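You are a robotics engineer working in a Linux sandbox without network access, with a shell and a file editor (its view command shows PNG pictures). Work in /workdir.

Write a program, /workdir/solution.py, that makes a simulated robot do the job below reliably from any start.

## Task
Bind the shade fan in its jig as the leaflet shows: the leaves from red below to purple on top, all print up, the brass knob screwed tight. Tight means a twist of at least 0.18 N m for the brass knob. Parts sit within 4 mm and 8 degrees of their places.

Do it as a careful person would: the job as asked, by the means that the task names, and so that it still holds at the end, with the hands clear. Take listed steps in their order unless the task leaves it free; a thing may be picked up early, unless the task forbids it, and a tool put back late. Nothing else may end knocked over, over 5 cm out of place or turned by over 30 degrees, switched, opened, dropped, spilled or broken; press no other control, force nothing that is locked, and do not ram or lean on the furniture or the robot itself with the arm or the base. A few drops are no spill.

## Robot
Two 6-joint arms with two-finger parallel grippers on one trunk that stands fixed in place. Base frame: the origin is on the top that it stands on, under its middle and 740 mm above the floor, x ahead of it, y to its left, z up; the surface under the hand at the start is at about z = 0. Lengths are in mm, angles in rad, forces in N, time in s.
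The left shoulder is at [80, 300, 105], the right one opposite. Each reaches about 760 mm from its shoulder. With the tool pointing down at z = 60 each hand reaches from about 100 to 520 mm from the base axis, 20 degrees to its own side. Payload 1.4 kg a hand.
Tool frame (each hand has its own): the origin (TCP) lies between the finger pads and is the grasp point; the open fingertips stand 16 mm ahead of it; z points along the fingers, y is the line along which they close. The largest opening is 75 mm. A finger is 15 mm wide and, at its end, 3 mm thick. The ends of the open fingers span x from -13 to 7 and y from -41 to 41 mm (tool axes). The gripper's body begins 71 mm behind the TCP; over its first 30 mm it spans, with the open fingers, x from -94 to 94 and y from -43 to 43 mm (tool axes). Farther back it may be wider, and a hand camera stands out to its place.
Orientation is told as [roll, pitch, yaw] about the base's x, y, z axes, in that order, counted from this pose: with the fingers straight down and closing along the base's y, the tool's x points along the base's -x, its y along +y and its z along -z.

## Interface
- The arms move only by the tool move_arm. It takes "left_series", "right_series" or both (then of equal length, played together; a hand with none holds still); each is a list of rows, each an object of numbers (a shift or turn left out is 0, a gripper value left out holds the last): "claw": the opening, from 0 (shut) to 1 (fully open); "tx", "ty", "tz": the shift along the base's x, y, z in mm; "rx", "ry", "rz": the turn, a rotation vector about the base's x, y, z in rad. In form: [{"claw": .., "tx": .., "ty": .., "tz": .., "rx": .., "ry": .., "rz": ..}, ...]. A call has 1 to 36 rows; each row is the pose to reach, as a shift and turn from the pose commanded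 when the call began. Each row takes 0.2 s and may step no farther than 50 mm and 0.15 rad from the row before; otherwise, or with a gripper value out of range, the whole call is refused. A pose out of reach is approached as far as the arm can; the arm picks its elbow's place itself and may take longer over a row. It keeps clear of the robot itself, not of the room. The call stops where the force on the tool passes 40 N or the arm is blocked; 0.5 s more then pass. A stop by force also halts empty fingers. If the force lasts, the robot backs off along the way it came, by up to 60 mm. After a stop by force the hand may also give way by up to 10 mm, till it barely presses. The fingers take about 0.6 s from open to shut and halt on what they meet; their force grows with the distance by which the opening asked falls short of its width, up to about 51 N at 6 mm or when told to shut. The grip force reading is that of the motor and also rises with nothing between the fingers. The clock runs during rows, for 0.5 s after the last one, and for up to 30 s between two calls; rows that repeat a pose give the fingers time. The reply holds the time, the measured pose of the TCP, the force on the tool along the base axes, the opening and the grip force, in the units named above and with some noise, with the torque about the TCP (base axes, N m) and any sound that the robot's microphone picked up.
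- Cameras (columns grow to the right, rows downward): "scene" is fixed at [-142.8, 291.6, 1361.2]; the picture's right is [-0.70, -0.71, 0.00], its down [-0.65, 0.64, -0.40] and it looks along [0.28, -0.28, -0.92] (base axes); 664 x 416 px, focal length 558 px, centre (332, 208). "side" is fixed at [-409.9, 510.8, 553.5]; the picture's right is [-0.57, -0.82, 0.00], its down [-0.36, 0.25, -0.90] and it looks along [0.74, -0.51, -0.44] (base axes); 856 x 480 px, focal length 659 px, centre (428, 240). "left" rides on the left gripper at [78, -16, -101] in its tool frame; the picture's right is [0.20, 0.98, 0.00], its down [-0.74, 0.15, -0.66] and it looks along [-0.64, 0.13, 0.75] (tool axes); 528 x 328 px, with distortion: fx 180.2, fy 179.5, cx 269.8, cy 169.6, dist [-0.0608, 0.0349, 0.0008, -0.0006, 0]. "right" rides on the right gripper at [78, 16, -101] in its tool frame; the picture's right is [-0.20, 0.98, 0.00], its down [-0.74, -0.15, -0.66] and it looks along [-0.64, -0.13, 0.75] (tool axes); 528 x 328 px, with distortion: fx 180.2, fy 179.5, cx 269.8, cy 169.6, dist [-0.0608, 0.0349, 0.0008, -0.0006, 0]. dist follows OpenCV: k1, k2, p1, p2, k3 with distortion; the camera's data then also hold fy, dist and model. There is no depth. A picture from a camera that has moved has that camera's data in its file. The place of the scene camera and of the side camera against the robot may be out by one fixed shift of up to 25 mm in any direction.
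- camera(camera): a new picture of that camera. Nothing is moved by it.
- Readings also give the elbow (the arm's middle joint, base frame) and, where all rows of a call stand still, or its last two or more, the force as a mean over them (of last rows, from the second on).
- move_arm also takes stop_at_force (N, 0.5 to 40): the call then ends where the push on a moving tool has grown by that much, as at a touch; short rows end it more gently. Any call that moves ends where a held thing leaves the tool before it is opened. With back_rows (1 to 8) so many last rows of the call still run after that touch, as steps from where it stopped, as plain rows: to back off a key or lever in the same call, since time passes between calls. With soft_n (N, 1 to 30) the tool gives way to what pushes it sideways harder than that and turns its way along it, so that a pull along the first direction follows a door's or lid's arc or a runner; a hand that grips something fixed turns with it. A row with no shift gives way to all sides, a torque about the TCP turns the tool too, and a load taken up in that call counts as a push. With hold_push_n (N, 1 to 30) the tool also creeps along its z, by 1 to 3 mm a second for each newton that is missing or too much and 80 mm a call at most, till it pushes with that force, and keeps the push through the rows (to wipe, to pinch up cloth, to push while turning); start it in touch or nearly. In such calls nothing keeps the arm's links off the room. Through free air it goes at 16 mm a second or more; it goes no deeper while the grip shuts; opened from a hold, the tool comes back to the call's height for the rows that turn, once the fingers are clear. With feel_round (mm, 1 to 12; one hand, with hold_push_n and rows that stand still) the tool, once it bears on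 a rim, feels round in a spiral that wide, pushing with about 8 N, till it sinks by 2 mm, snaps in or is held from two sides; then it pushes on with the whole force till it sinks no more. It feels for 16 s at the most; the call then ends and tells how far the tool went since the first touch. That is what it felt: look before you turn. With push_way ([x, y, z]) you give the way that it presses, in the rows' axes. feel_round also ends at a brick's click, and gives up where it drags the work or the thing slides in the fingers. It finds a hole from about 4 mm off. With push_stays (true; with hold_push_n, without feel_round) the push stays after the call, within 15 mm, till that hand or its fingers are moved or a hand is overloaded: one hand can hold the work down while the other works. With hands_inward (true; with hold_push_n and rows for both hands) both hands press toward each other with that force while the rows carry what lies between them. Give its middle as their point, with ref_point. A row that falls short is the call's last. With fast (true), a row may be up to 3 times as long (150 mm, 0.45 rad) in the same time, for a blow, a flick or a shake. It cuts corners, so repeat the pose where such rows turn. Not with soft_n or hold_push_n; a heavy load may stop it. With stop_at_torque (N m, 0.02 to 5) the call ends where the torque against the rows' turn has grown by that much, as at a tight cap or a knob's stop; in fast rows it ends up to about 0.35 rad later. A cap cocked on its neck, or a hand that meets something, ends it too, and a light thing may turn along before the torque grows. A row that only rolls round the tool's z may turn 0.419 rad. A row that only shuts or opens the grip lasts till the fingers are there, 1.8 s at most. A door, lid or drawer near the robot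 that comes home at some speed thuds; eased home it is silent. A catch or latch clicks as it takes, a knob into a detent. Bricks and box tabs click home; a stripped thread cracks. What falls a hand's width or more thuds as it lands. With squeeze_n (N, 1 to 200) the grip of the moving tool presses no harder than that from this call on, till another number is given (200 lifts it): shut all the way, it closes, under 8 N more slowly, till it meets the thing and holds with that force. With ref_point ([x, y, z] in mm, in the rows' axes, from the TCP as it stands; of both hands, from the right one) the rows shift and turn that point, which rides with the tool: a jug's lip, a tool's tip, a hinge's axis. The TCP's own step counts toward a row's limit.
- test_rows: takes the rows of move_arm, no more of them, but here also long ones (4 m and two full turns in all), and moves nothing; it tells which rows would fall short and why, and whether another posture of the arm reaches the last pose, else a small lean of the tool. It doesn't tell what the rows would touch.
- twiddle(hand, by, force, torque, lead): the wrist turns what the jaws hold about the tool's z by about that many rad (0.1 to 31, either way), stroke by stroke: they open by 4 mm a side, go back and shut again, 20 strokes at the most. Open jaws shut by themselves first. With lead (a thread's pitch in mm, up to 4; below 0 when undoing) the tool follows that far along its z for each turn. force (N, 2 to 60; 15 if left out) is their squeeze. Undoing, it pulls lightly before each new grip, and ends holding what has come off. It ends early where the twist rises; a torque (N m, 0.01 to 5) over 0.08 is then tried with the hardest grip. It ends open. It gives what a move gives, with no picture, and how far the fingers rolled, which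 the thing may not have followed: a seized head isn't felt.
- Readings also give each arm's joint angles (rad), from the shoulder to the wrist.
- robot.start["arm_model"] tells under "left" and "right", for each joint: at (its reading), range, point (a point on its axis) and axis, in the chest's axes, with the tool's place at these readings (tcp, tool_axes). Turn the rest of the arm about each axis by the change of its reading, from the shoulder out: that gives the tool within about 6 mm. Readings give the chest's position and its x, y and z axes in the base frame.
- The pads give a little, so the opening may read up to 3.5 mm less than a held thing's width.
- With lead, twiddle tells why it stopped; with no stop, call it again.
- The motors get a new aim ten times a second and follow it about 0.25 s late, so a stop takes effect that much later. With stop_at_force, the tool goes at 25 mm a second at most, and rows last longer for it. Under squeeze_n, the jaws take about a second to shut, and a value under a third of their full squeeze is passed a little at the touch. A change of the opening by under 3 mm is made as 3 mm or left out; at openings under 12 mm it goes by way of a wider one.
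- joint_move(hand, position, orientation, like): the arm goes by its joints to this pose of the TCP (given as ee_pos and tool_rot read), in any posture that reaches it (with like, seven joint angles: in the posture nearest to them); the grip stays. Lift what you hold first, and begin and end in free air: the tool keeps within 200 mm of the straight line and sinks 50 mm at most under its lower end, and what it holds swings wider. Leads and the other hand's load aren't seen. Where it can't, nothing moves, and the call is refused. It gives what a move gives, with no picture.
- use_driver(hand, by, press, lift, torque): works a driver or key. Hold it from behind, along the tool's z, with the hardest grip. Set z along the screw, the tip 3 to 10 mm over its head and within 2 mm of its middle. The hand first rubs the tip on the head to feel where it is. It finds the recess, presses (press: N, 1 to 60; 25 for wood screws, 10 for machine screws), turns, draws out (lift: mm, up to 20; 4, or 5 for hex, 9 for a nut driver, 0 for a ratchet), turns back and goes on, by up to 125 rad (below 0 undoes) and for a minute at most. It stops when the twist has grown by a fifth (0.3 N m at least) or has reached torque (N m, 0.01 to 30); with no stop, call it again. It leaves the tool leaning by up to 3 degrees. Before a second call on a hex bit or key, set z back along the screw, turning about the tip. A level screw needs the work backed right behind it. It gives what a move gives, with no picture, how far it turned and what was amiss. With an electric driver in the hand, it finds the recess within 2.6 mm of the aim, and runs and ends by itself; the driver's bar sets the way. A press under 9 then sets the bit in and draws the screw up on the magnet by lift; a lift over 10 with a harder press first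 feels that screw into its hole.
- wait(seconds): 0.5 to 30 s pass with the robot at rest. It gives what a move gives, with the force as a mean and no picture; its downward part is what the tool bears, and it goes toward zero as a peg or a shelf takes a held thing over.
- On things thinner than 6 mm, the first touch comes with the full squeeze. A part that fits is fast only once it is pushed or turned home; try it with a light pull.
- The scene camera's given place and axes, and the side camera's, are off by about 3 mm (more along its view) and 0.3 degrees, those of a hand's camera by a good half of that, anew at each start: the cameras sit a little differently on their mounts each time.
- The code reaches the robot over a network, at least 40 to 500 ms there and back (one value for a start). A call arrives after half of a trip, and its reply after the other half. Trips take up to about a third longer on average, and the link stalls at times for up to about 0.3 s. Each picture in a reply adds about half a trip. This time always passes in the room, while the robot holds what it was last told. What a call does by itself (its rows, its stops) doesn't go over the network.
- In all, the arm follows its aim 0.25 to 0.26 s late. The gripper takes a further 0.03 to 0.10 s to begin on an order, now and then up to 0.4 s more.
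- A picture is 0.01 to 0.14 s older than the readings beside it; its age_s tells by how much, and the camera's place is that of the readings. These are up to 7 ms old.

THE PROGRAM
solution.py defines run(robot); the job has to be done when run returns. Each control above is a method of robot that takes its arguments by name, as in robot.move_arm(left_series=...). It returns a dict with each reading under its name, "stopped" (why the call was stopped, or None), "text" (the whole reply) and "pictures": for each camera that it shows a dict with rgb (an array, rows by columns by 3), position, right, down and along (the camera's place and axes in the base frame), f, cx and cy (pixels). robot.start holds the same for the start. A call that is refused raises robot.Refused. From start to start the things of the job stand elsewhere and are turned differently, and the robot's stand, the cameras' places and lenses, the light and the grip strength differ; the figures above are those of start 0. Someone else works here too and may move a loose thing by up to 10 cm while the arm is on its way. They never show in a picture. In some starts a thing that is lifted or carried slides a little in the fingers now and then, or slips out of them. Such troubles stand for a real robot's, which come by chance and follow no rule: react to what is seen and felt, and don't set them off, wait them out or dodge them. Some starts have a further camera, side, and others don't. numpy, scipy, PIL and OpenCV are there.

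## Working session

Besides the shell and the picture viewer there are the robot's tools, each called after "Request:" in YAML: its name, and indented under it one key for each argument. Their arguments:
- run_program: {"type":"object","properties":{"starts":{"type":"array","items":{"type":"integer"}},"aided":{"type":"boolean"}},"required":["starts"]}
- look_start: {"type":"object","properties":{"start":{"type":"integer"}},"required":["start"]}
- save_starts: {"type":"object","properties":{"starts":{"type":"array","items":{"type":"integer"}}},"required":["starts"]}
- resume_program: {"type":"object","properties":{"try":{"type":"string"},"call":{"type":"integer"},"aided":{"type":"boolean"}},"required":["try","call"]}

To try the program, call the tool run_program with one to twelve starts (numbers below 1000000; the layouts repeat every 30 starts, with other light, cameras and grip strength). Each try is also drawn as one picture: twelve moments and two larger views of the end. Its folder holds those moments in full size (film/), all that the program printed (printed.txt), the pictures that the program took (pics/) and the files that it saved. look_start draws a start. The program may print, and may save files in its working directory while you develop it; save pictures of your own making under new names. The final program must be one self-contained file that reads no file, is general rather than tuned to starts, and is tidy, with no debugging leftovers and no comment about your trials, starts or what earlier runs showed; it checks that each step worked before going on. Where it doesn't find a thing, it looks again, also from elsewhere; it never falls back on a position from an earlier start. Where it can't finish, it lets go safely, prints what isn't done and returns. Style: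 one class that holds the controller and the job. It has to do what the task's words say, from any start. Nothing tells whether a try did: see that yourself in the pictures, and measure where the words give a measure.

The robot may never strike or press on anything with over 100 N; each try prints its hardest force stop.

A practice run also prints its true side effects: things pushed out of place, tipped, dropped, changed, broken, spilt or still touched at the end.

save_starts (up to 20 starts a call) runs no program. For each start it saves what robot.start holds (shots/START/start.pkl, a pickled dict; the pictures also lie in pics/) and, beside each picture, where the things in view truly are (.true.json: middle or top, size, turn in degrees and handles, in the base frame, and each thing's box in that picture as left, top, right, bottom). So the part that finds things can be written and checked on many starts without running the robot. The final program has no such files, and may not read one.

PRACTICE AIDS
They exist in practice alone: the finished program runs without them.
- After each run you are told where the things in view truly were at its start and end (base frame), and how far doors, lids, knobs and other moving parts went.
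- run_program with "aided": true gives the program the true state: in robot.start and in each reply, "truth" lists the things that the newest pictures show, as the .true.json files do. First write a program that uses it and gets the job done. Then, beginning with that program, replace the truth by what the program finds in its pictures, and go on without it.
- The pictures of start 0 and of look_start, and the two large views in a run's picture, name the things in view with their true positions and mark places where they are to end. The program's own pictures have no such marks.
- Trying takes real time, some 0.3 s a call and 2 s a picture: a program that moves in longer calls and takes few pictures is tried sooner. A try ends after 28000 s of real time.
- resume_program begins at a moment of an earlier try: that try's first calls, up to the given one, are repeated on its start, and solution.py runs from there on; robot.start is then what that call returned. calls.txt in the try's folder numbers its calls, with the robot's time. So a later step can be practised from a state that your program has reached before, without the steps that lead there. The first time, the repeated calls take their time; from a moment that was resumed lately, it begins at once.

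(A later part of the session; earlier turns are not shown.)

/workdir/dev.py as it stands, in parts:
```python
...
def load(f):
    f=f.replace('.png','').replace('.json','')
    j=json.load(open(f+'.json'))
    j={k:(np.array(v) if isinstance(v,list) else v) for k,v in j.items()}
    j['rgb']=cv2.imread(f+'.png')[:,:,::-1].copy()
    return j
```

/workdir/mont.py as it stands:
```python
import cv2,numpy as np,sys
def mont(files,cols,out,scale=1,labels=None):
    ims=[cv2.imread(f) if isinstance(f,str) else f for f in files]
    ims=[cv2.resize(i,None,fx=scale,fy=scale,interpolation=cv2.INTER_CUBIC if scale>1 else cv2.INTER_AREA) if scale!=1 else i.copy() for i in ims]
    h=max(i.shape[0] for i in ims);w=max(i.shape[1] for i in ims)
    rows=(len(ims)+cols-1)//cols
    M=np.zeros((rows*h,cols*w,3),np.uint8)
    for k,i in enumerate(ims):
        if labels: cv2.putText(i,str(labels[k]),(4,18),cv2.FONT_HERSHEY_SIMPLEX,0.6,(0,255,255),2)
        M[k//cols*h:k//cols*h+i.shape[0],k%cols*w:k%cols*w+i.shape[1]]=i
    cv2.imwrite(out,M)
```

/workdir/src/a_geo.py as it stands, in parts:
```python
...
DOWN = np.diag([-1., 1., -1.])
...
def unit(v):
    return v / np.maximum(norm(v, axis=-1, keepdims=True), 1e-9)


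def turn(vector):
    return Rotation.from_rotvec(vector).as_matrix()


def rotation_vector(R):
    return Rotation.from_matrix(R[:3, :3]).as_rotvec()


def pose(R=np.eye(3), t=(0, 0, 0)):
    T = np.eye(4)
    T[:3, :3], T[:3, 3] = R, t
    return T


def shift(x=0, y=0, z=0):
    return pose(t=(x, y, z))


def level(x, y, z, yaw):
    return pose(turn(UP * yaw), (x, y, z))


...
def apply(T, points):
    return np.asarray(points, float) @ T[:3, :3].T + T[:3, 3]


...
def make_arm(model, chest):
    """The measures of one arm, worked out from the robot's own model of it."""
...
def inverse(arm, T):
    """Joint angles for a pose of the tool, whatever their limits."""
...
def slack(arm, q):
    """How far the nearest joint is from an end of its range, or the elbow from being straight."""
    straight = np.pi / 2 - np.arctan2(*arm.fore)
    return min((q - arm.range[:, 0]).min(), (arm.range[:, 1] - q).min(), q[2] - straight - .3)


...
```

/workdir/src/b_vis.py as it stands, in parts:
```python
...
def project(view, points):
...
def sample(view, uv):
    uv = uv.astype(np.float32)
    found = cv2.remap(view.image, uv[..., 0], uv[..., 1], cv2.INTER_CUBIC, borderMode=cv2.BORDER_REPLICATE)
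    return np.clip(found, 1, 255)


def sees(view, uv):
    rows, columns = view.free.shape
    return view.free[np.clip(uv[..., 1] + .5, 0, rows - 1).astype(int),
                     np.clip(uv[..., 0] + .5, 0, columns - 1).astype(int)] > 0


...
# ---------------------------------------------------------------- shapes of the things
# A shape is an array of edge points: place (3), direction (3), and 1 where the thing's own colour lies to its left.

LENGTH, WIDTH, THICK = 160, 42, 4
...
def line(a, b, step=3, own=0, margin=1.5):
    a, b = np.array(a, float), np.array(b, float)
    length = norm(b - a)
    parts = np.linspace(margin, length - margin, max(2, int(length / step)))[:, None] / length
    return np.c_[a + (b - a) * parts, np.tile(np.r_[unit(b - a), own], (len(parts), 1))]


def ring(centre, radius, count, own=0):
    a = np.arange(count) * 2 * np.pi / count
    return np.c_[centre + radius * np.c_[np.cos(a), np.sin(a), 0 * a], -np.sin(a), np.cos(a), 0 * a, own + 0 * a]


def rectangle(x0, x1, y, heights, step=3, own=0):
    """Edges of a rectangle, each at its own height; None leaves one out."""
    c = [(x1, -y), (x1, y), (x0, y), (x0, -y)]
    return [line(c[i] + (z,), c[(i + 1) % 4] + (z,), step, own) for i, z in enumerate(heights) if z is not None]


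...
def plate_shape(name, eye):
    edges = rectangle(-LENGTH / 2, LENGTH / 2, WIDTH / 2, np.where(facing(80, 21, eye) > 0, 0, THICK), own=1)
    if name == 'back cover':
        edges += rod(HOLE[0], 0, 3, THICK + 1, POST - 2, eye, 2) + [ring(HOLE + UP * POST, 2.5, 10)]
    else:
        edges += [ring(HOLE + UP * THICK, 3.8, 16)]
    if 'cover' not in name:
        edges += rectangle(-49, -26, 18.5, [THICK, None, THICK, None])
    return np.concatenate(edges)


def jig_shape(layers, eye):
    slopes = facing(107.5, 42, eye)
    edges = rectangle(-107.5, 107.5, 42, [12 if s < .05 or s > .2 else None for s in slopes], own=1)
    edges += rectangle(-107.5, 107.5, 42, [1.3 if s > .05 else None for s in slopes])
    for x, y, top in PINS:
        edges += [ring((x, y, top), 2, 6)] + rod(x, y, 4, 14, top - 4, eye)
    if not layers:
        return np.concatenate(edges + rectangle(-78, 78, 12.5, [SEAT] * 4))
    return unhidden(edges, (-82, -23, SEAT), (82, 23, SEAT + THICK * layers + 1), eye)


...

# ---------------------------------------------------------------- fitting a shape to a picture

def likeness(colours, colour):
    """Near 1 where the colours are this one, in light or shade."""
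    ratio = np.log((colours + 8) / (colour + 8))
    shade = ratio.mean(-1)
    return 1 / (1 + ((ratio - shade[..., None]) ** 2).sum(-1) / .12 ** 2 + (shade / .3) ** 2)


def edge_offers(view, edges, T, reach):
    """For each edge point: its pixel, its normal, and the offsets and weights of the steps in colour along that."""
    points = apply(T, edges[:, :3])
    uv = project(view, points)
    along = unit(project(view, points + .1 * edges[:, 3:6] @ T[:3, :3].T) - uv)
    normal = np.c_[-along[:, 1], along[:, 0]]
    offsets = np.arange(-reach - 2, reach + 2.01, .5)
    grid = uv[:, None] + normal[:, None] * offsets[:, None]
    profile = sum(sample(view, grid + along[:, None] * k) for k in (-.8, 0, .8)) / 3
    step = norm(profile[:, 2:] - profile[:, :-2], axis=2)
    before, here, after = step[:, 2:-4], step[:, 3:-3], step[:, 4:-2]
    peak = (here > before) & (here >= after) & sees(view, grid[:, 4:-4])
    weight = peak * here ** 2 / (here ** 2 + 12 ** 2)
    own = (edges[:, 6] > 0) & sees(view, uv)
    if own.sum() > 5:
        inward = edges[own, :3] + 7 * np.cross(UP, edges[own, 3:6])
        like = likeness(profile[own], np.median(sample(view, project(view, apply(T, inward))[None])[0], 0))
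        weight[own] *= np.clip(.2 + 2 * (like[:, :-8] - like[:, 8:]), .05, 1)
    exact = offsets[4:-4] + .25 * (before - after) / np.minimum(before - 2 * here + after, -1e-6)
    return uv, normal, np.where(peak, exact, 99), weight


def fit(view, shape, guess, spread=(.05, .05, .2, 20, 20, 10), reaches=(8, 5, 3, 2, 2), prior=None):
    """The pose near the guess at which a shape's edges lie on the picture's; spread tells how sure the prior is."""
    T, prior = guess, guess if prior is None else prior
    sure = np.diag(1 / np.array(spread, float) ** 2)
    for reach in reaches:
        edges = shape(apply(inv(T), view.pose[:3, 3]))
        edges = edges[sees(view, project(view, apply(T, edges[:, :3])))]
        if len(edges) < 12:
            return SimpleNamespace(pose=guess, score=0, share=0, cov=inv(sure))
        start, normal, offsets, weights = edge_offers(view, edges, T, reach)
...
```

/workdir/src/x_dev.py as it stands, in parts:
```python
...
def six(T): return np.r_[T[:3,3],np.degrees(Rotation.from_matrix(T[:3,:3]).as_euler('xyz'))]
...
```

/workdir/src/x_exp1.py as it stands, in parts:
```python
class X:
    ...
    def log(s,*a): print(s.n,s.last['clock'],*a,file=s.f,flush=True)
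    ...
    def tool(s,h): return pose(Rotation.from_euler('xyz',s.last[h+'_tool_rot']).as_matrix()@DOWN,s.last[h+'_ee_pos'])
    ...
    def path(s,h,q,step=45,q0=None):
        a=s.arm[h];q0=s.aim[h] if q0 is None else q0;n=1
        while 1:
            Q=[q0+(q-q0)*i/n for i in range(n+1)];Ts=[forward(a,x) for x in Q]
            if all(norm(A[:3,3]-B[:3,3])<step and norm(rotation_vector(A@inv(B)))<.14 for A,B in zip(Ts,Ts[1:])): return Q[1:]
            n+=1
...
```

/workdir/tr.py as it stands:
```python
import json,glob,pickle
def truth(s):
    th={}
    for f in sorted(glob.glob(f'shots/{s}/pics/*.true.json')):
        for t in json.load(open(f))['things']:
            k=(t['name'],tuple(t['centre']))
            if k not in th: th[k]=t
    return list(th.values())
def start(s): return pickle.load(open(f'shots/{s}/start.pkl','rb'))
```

View /workdir/v/a.png

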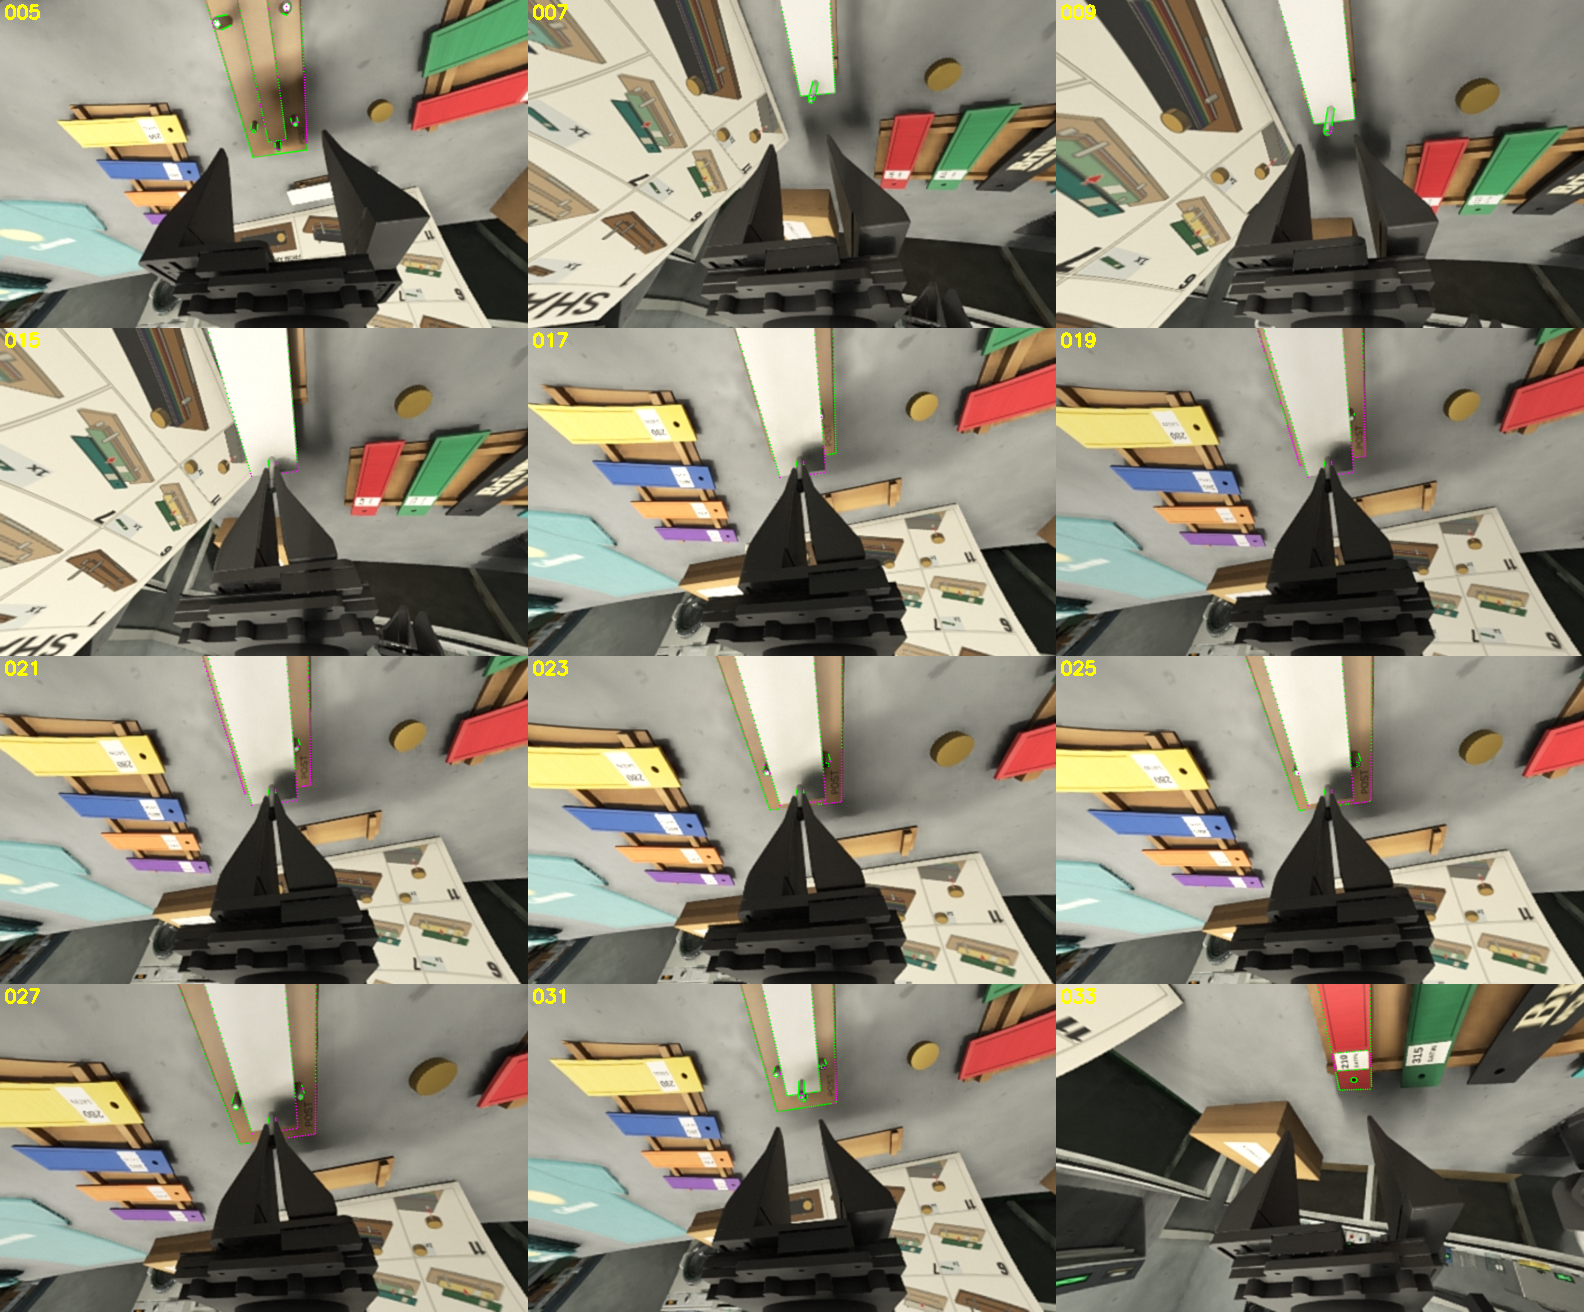

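```bash
cd /workdir; rm -f v/a.png; python3 -c "
from mont import mont
import glob,cv2
fs=['runs/008_start0/o%03d.png'%i for i in (41,45,47,53,71,75,77,83,85,87)]
mont([cv2.imread(f)[0:500,360:720] for f in fs],5,'v/a.png',.9,labels=[f[-7:-4] for f in fs])"
```

```text
(no output)
```

View /workdir/v/a.png

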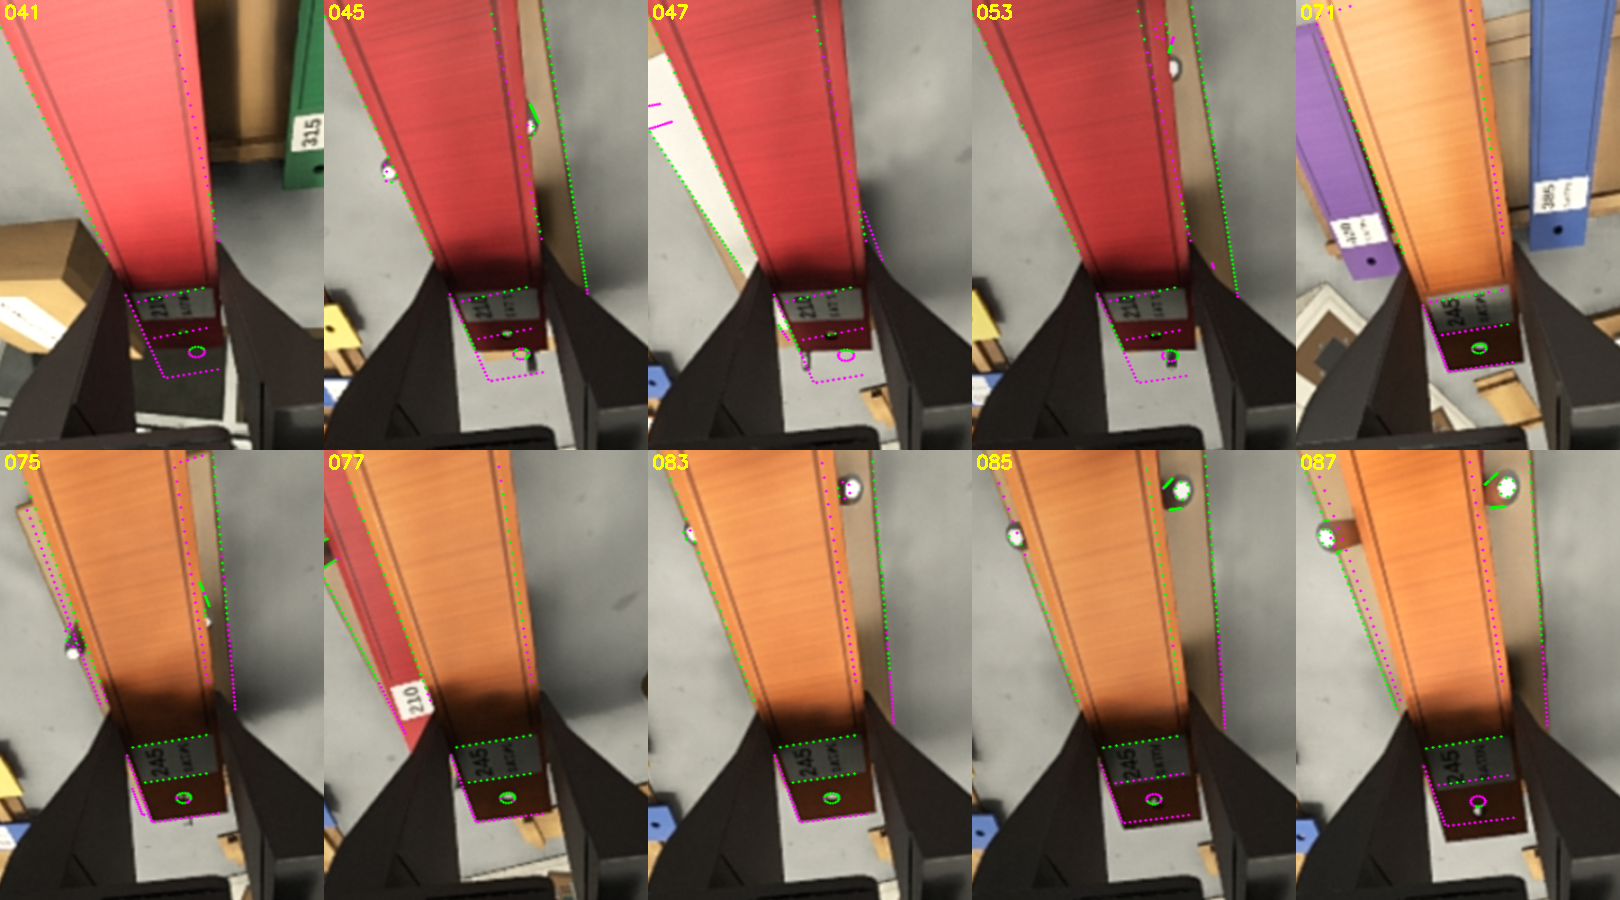

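```bash
cd /workdir
cat > t4.py <<'E'
exec(open('src/a_geo.py').read())
import pickle
from tr import *
np.set_printoptions(suppress=True,linewidth=200,precision=1)
for st in(0,17):
    R=pickle.load(open(f'runs/008_start{st}/rec.pkl','rb'))
    for a,b in zip(R,R[1:]):
        if b.tag=='plunged': print('pl',(b.q-a.q)*1e3,(b.q-b.aim)*1e3,(a.q-a.aim)*1e3)
def grip(far,tilt,gx):
    R=turn([0,np.radians(tilt)*(1 if far else -1),0])@turn([0,0,np.pi if far else 0])@DOWN
    return pose(R,np.array([gx,0,2])-R[:,2]*9)
for s in range(30):
    d=start(s);A={h:make_arm(d['arm_model'][h],np.array([0,0,105.])) for h in('left','right')}
    T={t['name']:t for t in truth(s)}
    j=T['binding jig'];line=f"{s:2d} J{j['centre'][0]:4.0f}{j['centre'][1]:5.0f}{j['yaw']:5.0f} "
    for n in[c+' shade leaf' for c in'red green teal orange yellow blue purple'.split()]+['front cover']:
        t=T[n];L=level(*t['centre'][:2],14,np.radians(t['yaw']));opts=[]
        for h,a in A.items():
            for far in(1,0):
                for tilt in range(-10,36,5):
                    G=grip(far,tilt,2 if far else -20)
                    Ts=[L@G,shift(z=10)@L@G]+[level(*j['centre'][:2],z,np.radians(j['yaw']))@G for z in(24,73)]
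                    if min(slack(a,inverse(a,x)) for x in Ts)>.06: opts.append((abs(tilt)+(12 if far else 0),h[0]+('f' if far else 'N')+str(tilt)))
        line+='%-7s'%(min(opts)[1] if opts else '---')
    print(line)
a=A['right']
for tilt in(0,10,20,30): print(tilt,[max([r for r in range(200,700,5) if slack(a,inverse(a,pose(turn([0,-np.radians(tilt),0])@DOWN,(60+r,-300,z))))>.06],default=0) for z in(15,30,60,80,100,120,140)])
E
python3 t4.py
```

```text
pl [ 4. 61.  0.  6.  2.  4.] [  6.3 -11.6   5.5  15.9 -18.6  -1.2] [  2.3  -2.7   5.5   9.9 -20.6  -5.2]
pl [ 0. 45. -5.  7.  0.  0.] [  1.1 -23.1  -2.3   5.8   1.5  -3.1] [ 1.1 -0.   2.7 -1.2  1.5 -3.1]
pl [ 2. 40.  0.  0.  1.  0.] [  1.4 -11.   -1.7  -1.    0.2   3.2] [-0.6  4.3 -1.7 -1.  -0.8  3.2]
pl [-1. 46. -2.  4.  0.  0.] [-1.2 -7.8 -4.9  3.1 -0.5  1.4] [-0.2  2.1 -2.9 -0.9 -0.5  1.4]
 0 J 237 -124  168 rf15   rf5    rf0    rN-10  rN-10  rN-10  rN-10  rf0    
 1 J 305 -120  -90 lN10   lN10   lN10   rf0    rf0    rf0    rf0    lN10   
 2 J 305 -220  -90 rf10   rf0    rf0    rN0    rN0    rN0    rN0    rf0    
 3 J 229 -180  159 rf10   rf0    rf0    rN-5   rN-5   rN-5   rN-5   rf0    
 4 J 305 -120  -90 lN10   lN10   lN10   rf0    rf0    rf0    rf0    lN10   
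 5 J 305 -170  -90 rf5    rf0    rf0    rN0    rN0    rN0    rN0    rf0    
 6 J 305 -120  -90 lN10   lN10   lN10   ---    ---    ---    rf0    lN10   
 7 J 255 -170  -90 lN15   lN15   rf0    rN-10  rN-10  rN-10  rN-10  rf0    
 8 J 305 -220  -90 rf0    rf0    rf0    rN0    rN0    rN0    rN0    rf0    
 9 J 254  444   20 ---    ---    ---    lN0    lN0    lN0    lN0    ---    
10 J 248 -133  -80 lN10   lN10   lN10   rN-5   rN-5   rN-5   rN-5   lN10   
11 J 305 -120  -90 lN10   lN10   lN10   rf0    rf0    rf0    rf0    lN10   
12 J 293 -134  -99 lN15   lN15   rf0    rf0    rf0    rf0    rf0    rf0    
13 J 255  295  172 lf0    lf0    lf0    ---    ---    ---    ---    lf0    
14 J 309 -148   89 ---    ---    ---    rN0    rN0    rN0    rN0    ---    
15 J 233  377   -4 ---    ---    ---    lN0    lN0    lN0    lN0    ---    
16 J 281 -131  100 ---    rf5    rf0    rN0    rN0    rN0    rN0    rf0    
17 J 305 -120  -90 lN10   lN10   lN10   rf0    ---    rf-5   rf0    lN10   
18 J 305 -120  -90 lN10   lN10   lN10   rf0    rf0    rf0    rf0    lN10   
19 J 211 -166 -173 rf10   rf0    rf0    rf0    rf0    rf0    rf0    rf0    
20 J 300 -142   82 ---    ---    ---    rN0    rN0    rN0    rN0    ---    
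21 J 252  283  -53 lf-10  lf-10  lf-10  lN0    lN0    lN0    lN0    lf-10  
22 J 305 -220  -90 rN-10  rf0    rf0    rN0    rN0    rN0    rN0    rf0    
23 J 242 -172  150 rf5    rf0    rf0    rN0    rN0    rN0    rN0    rf0    
24 J 255  307 -169 lf0    lf0    lf0    lf-5   ---    lf-10  lf0    lf0    
25 J 305 -120  -90 lN10   lN10   lN10   rf0    rf0    rf0    rf0    lN10   
26 J 200 -122  -55 lN5    lN5    lN5    rN0    rN0    rN0    rN0    lN5    
27 J 195  -37 -173 lN0    lN0    lN0    rf0    ---    rf0    rf0    lN0    
28 J 301 -146  -93 lN15   lN15   rf0    rf-5   ---    rf-10  rf0    rf0    
29 J 305  380  -90 lf0    lf0    lf0    lN0    lN0    lN0    lN0    lf0    
0 [460, 455, 435, 415, 395, 370, 335]
10 [500, 495, 485, 475, 465, 450, 430]
20 [545, 540, 525, 520, 510, 495, 485]
30 [590, 585, 575, 565, 555, 545, 535]
```

```bash
cd /workdir; python3 - <<'E'
s=open('src/b_vis.py').read()
i=s.index('# ---------------------------------------------------------------- fitting a shape')
s=s[:i]+'''# ---------------------------------------------------------------- fitting a shape to a picture

HUES = dict(red=-1, orange=28, yellow=50, green=140, teal=180, blue=223, purple=271, jig=33, knob=43)


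def tint(view, colours, name):
    """How much of a thing's own colour these colours have, in light or shade."""
    r, g, b = np.moveaxis((colours + 12) / view.grey, -1, 0)
    light = (r + g + b) / 3
    chroma = (r - (g + b) / 2 + .866j * (g - b)) / (1.5 * light)
    if name not in HUES:
        return np.log(light) * (.6 if name == 'back cover' else -.4) - 1.5 * abs(chroma)
    chroma = chroma * np.exp(-1j * np.radians(HUES[name]))
    return chroma.real - 1.5 * abs(chroma.imag)


def edge_offers(view, name, edges, T, reach):
    """For each edge point: its pixel, its normal, and the offsets and weights of what may be its edge along that."""
    points = apply(T, edges[:, :3])
    uv = project(view, points)
    along = unit(project(view, points + .1 * edges[:, 3:6] @ T[:3, :3].T) - uv)
    normal = np.c_[-along[:, 1], along[:, 0]]
    offsets = np.arange(-reach - 2.5, reach + 2.51, .5)
    grid = uv[:, None] + normal[:, None] * offsets[:, None]
    profile = sum(sample(view, grid + along[:, None] * k) for k in (-1, 0, 1)) / 3

    def at(values, pixels):
        return values[:, 4 + int(2 * pixels):len(offsets) - 4 + int(2 * pixels)]

    light, own = profile.mean(2), tint(view, profile, name)
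    step = norm(at(profile, .5) - at(profile, -.5), axis=2)
    strength = np.minimum(step, .6 * norm(at(profile, 2) - at(profile, -2), axis=2))
    printed = edges[:, 6] == PRINTED
    step[printed] = (at(light, 1.5) + at(light, -1.5) - 2 * at(light, 0))[printed]
    strength[printed] = 2.5 * np.maximum(np.minimum(at(light, 1.5), at(light, -1.5)) - at(light, 0), 0)[printed]
    weight = strength ** 2 / (strength ** 2 + (5 + .04 * at(light, 0)) ** 2)
    outline = edges[:, 6] == OUTLINE
    weight[outline] *= np.clip(.3 + 10 * (at(own, -1.5) - at(own, 1.5)), .1, 1)[outline]
    before, here, after = step[:, :-2], step[:, 1:-1], step[:, 2:]
    weight = weight[:, 1:-1] * ((here > before) & (here >= after) & sees(view, grid[:, 5:-5]))
    exact = offsets[5:-5] + .25 * (before - after) / np.minimum(before - 2 * here + after, -1e-6)
    best = np.argsort(-weight, axis=1)[:, :2 + reach // 2]
    return uv, normal, np.take_along_axis(exact, best, 1).clip(-99, 99), np.take_along_axis(weight, best, 1)


def likeliest(J, offsets, weights, sure, back, reach):
    """Searches all small changes of pose for the one that brings most edge points onto an edge."""
    chance = np.random.default_rng(0)
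    places = np.arange(-reach - 1, reach + 1.01, .5)
    changes = chance.normal(size=(1500, 6)) / np.sqrt(np.diag(sure)) - back
    changes[:300] = .3 * chance.normal(size=(300, 6)) / np.sqrt(np.diag(sure))
    for blur in np.geomspace(max(1, reach / 5), .7, 6):
        worth = (weights[..., None] * np.exp(-.5 * ((places - offsets[..., None]) / blur) ** 2)).max(1)
        cells = np.clip(2 * (changes @ J.T - places[0]) + .5, 0, len(places) - 1).astype(int)
        value = worth[np.arange(len(J)), cells].sum(1) - ((changes + back) ** 2 @ np.diag(sure))
        best = changes[np.argsort(-value)[:40]]
        steps = np.linalg.cholesky(inv(3 * J.T @ J / len(J) / blur ** 2 + 4 * sure))
        changes = np.r_[best, np.repeat(best, 12, 0) + chance.normal(size=(480, 6)) @ steps.T]
    return best[0]


def fit(view, name, shape, guess, spread, reaches=(12, 5, 2, 2)):
    """The pose at which a shape's edges lie on the picture's. spread: how far off the guess may be, in its axes."""
    T, axes, sure = guess, guess[:3, :3], np.diag(1 / np.array(spread, float) ** 2)
    for reach in reaches:
        edges = shape(apply(inv(T), view.pose[:3, 3]))
        edges = edges[sees(view, project(view, apply(T, edges[:, :3])))]
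        if len(edges) < 12:
            return SimpleNamespace(pose=guess, score=0, share=0)
        uv, normal, offsets, weights = edge_offers(view, name, edges, T, reach)
        points, rows = apply(T, edges[:, :3]), np.arange(len(edges))
        slope = np.stack([((project(view, points + .1 * e) - uv) * normal).sum(1) * 10 for e in np.eye(3)], 1)
        J = np.c_[np.cross(points - T[:3, 3], slope) @ axes, slope @ axes]
        back = np.r_[rotation_vector(inv(guess) @ T), apply(inv(guess), T[:3, 3])]
        change = likeliest(J, offsets, weights, sure, back, reach) if reach > 2 else np.zeros(6)
        for scale in (1.2, .9, .7, .7):
            misses = offsets - (J @ change)[:, None]
            trusts = weights / (1 + (misses / scale) ** 2) ** 2
            best = trusts.argmax(1)
            trust = 1.5 * trusts[rows, best]
            H = J.T @ (J * trust[:, None]) + sure
            change = np.linalg.solve(H, J.T @ (trust * offsets[rows, best]) - sure @ back)
        T = pose(turn(axes @ change[:3]) @ T[:3, :3], T[:3, 3] + axes @ change[3:])
    hits = weights[rows, best] * np.exp(-.5 * (misses[rows, best] / .7) ** 2)
    return SimpleNamespace(pose=T, score=hits.sum(), share=hits.mean(), cov=inv(H), uv=uv, hits=hits,
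                           edges=edges, miss=misses[rows, best], J=J)

'''
s=s.replace("# A shape is an array of edge points: place (3), direction (3), and 1 where the thing's own colour lies to its left.\n","# A shape is an array of edge points: place (3), direction (3) and kind. An outline has the thing on its left.\n\nSTEP, OUTLINE, PRINTED = range(3)")
s=s.replace("own=0","kind=STEP").replace("own=1","kind=OUTLINE").replace("unit(b - a), own]","unit(b - a), kind]").replace("own + 0 * a","kind + 0 * a").replace("step, own)","step, kind)")
s=s.replace("""        edges += rectangle(-49, -26, 18.5, [THICK, None, THICK, None])
""","""        edges += rectangle(-49, -26, 18.5, [THICK, None, THICK, None], 2)
        edges += rectangle(-22, 76.5, 17.5, [THICK] * 4, kind=PRINTED)
""").replace("ring((x, y, top), 2, 6)","ring((x, y, top), 2, 10)")
open('src/b_vis.py','w').write(s)
E
cat > lib.py <<'E'
import pickle,glob,os
for _f in('a_geo','b_vis','x_dev'): exec(open(f'/workdir/src/{_f}.py').read())
from mont import mont
def rec(run): return {v.n:v for v in pickle.load(open(glob.glob(f'/workdir/runs/{run}/rec.pkl')[0],'rb'))}
def rect(v,T,x0,x1,y0,y1,z,k=6,gamma=1):
    X,Y=np.meshgrid(np.arange(x0,x1,1/k),np.arange(y1,y0,-1/k))
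    im=sample(v,project(v,apply(T,np.stack([X,Y,0*X+z],-1))))
    im=(255*(im/255)**gamma).astype(np.uint8)[:,:,::-1].copy()
    for x in range(int(x0)//10*10+10,int(x1),10):
        cv2.line(im,(int((x-x0)*k),0),(int((x-x0)*k),6 if x else 14),(255,0,0))
    for y in range(int(y0)//10*10+10,int(y1),10):
        cv2.line(im,(0,int((y1-y)*k)),(6 if y else 14,int((y1-y)*k)),(255,0,0))
    return im
if os.path.exists('/workdir/v/a.png'): os.remove('/workdir/v/a.png')
E
cat > t5.py <<'E'
from lib import *
ims=[]
for st in(0,17):
  R=rec(f'008_start{st}')
  for n,v in R.items():
    if n<33 or not hasattr(v,'fits'): continue
    name='red' if n<60 else 'orange'
    held=not(v.tag.endswith('high') or v.tag.endswith('low'))
    if v.tag.endswith('low'): low=v.fits[0]
    t=time.time()
    f=fit(v,name,lambda e:plate_shape(name,e),v.fits[0],(.1,.1,.06,10,4,6),(16,6,2,2))
    print(st,n,v.tag[-7:],six(inv(v.tool@pose(DOWN))@f.pose if held else f.pose),'%.0f %.2f %.0fms'%(f.score,f.share,1e3*(time.time()-t)))
    if st==17 and n in(35,41,53,65,71,83): ims.append(rect(v,f.pose,-90,90,-28,28,4,4.4,.6))
mont(ims,2,'v/a.png')
E
python3 t5.py
```

```text
0 33 af high [346.4 121.5  11.4  -2.8   2.2 -93.6] 132 0.72 58ms
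0 35 eaf low [348.8 117.8  12.5  -3.5   2.1 -93.7] 151 0.68 59ms
0 41 af held [-15.    2.9 -10.1  -6.2 -12.7 179.9] 101 0.53 52ms
0 43 over [ -18.5    3.5   -9.4   -0.7    2.  -174.6] 0 0.00 1ms
0 45 axial [ -17.8    3.2  -11.1   -0.8    3.6 -174.9] 0 0.00 1ms
0 47 lateral [ -17.7    3.2  -11.1   -1.6    4.7 -174.5] 0 0.00 1ms
0 49 on [ -18.     3.1  -11.    -2.     4.9 -174.4] 0 0.00 1ms
0 51 on [ -18.5    3.2  -10.6   -1.8    5.1 -174.3] 0 0.00 1ms
0 53 on [ -18.7    3.3  -10.1   -2.7    4.7 -174.5] 0 0.00 1ms
0 55 plunged [ -18.5    3.1  -10.4   -3.5    4.7 -174.4] 0 0.00 1ms
0 57 down [ -15.9    3.5  -12.9   -3.3    4.3 -174.7] 0 0.00 1ms
0 63 af high [ 358.3 -382.5    9.    -4.7    1.4 -111.1] 157 0.63 64ms
0 65 eaf low [ 358.5 -380.6    7.1   -0.4    2.1 -111.3] 136 0.55 63ms
0 71 af held [ -12.3    1.7  -19.4   -0.5    2.1 -179.8] 122 0.62 55ms
0 73 over [  -9.9    0.4  -20.8    1.6    1.4 -179.3] 0 0.00 1ms
0 75 axial [ -12.3    0.7  -19.5   -0.6    2.  -179.1] 0 0.00 1ms
0 77 lateral [ -12.4    0.7  -19.3   -0.9    2.  -179.1] 0 0.00 1ms
0 79 on [ -12.6    0.7  -19.2   -1.     2.1 -179.1] 0 0.00 1ms
0 81 on [ -12.8    0.8  -18.9   -1.1    2.  -179. ] 0 0.00 1ms
0 83 on [ -13.1    0.7  -18.4   -1.2    1.8 -179. ] 0 0.00 1ms
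0 85 plunged [ -12.     0.2  -19.7   -0.7    2.5 -179.5] 0 0.00 1ms
0 87 down [ -13.5    0.2  -17.7   -0.6    3.5 -179.5] 0 0.00 1ms
17 33 af high [332.1 153.1   7.9  -2.2   0.1 -78.7] 130 0.75 33ms
17 35 eaf low [333.8 154.9  11.   -2.2  -0.6 -78.6] 169 0.73 44ms
17 41 af held [ -18.7   -2.3  -14.5  -13.4  -14.9 -179.6] 129 0.62 45ms
17 43 over [-13.   -2.9 -14.6  -0.2  -0.  179.5] 0 0.00 2ms
17 45 axial [-11.8  -2.7 -15.8  -0.1  -1.  179.8] 0 0.00 1ms
17 47 lateral [-11.9  -2.7 -15.9  -0.6  -1.2 179.6] 0 0.00 1ms
17 49 on [-12.6  -2.7 -14.9  -1.3  -1.3 179.5] 0 0.00 1ms
17 51 on [-11.7  -2.7 -15.8  -1.4  -1.5 179.6] 0 0.00 1ms
17 53 on [-12.1  -2.6 -15.3  -1.9  -1.6 179.6] 0 0.00 1ms
17 55 plunged [-12.4  -2.7 -15.1  -2.3  -1.5 179.6] 0 0.00 1ms
17 57 down [-11.4  -2.9 -17.2  -2.3  -1.7 179.4] 0 0.00 1ms
17 63 af high [ 336.7 -373.1    8.5   -5.9    0.8  -75.7] 153 0.59 57ms
17 65 eaf low [ 339.9 -370.4    5.7   -3.8    0.7  -75.7] 139 0.57 57ms
17 71 af held [-14.7  -2.7 -15.8   0.2  -1.1 180. ] 115 0.55 42ms
17 73 over [ -5.8  -1.6 -23.7   1.3  -1.7 179.4] 0 0.00 1ms
17 75 axial [ -4.4  -2.  -25.1   1.6  -1.6 179.1] 0 0.00 1ms
17 77 lateral [ -4.2  -2.  -25.2   1.8  -1.7 179.1] 0 0.00 1ms
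17 79 on [ -4.1  -1.9 -26.4   1.5   0.5 179.3] 0 0.00 1ms
17 81 on [ -3.9  -2.3 -26.8   1.6   0.8 179. ] 0 0.00 1ms
17 83 on [ -3.9  -2.3 -26.7   1.6   0.7 179. ] 0 0.00 1ms
17 85 plunged [ -3.9  -2.3 -26.7   1.5   0.7 179. ] 0 0.00 1ms
17 87 down [ -4.   -2.5 -26.4   1.9   0.1 178.8] 0 0.00 1ms
```

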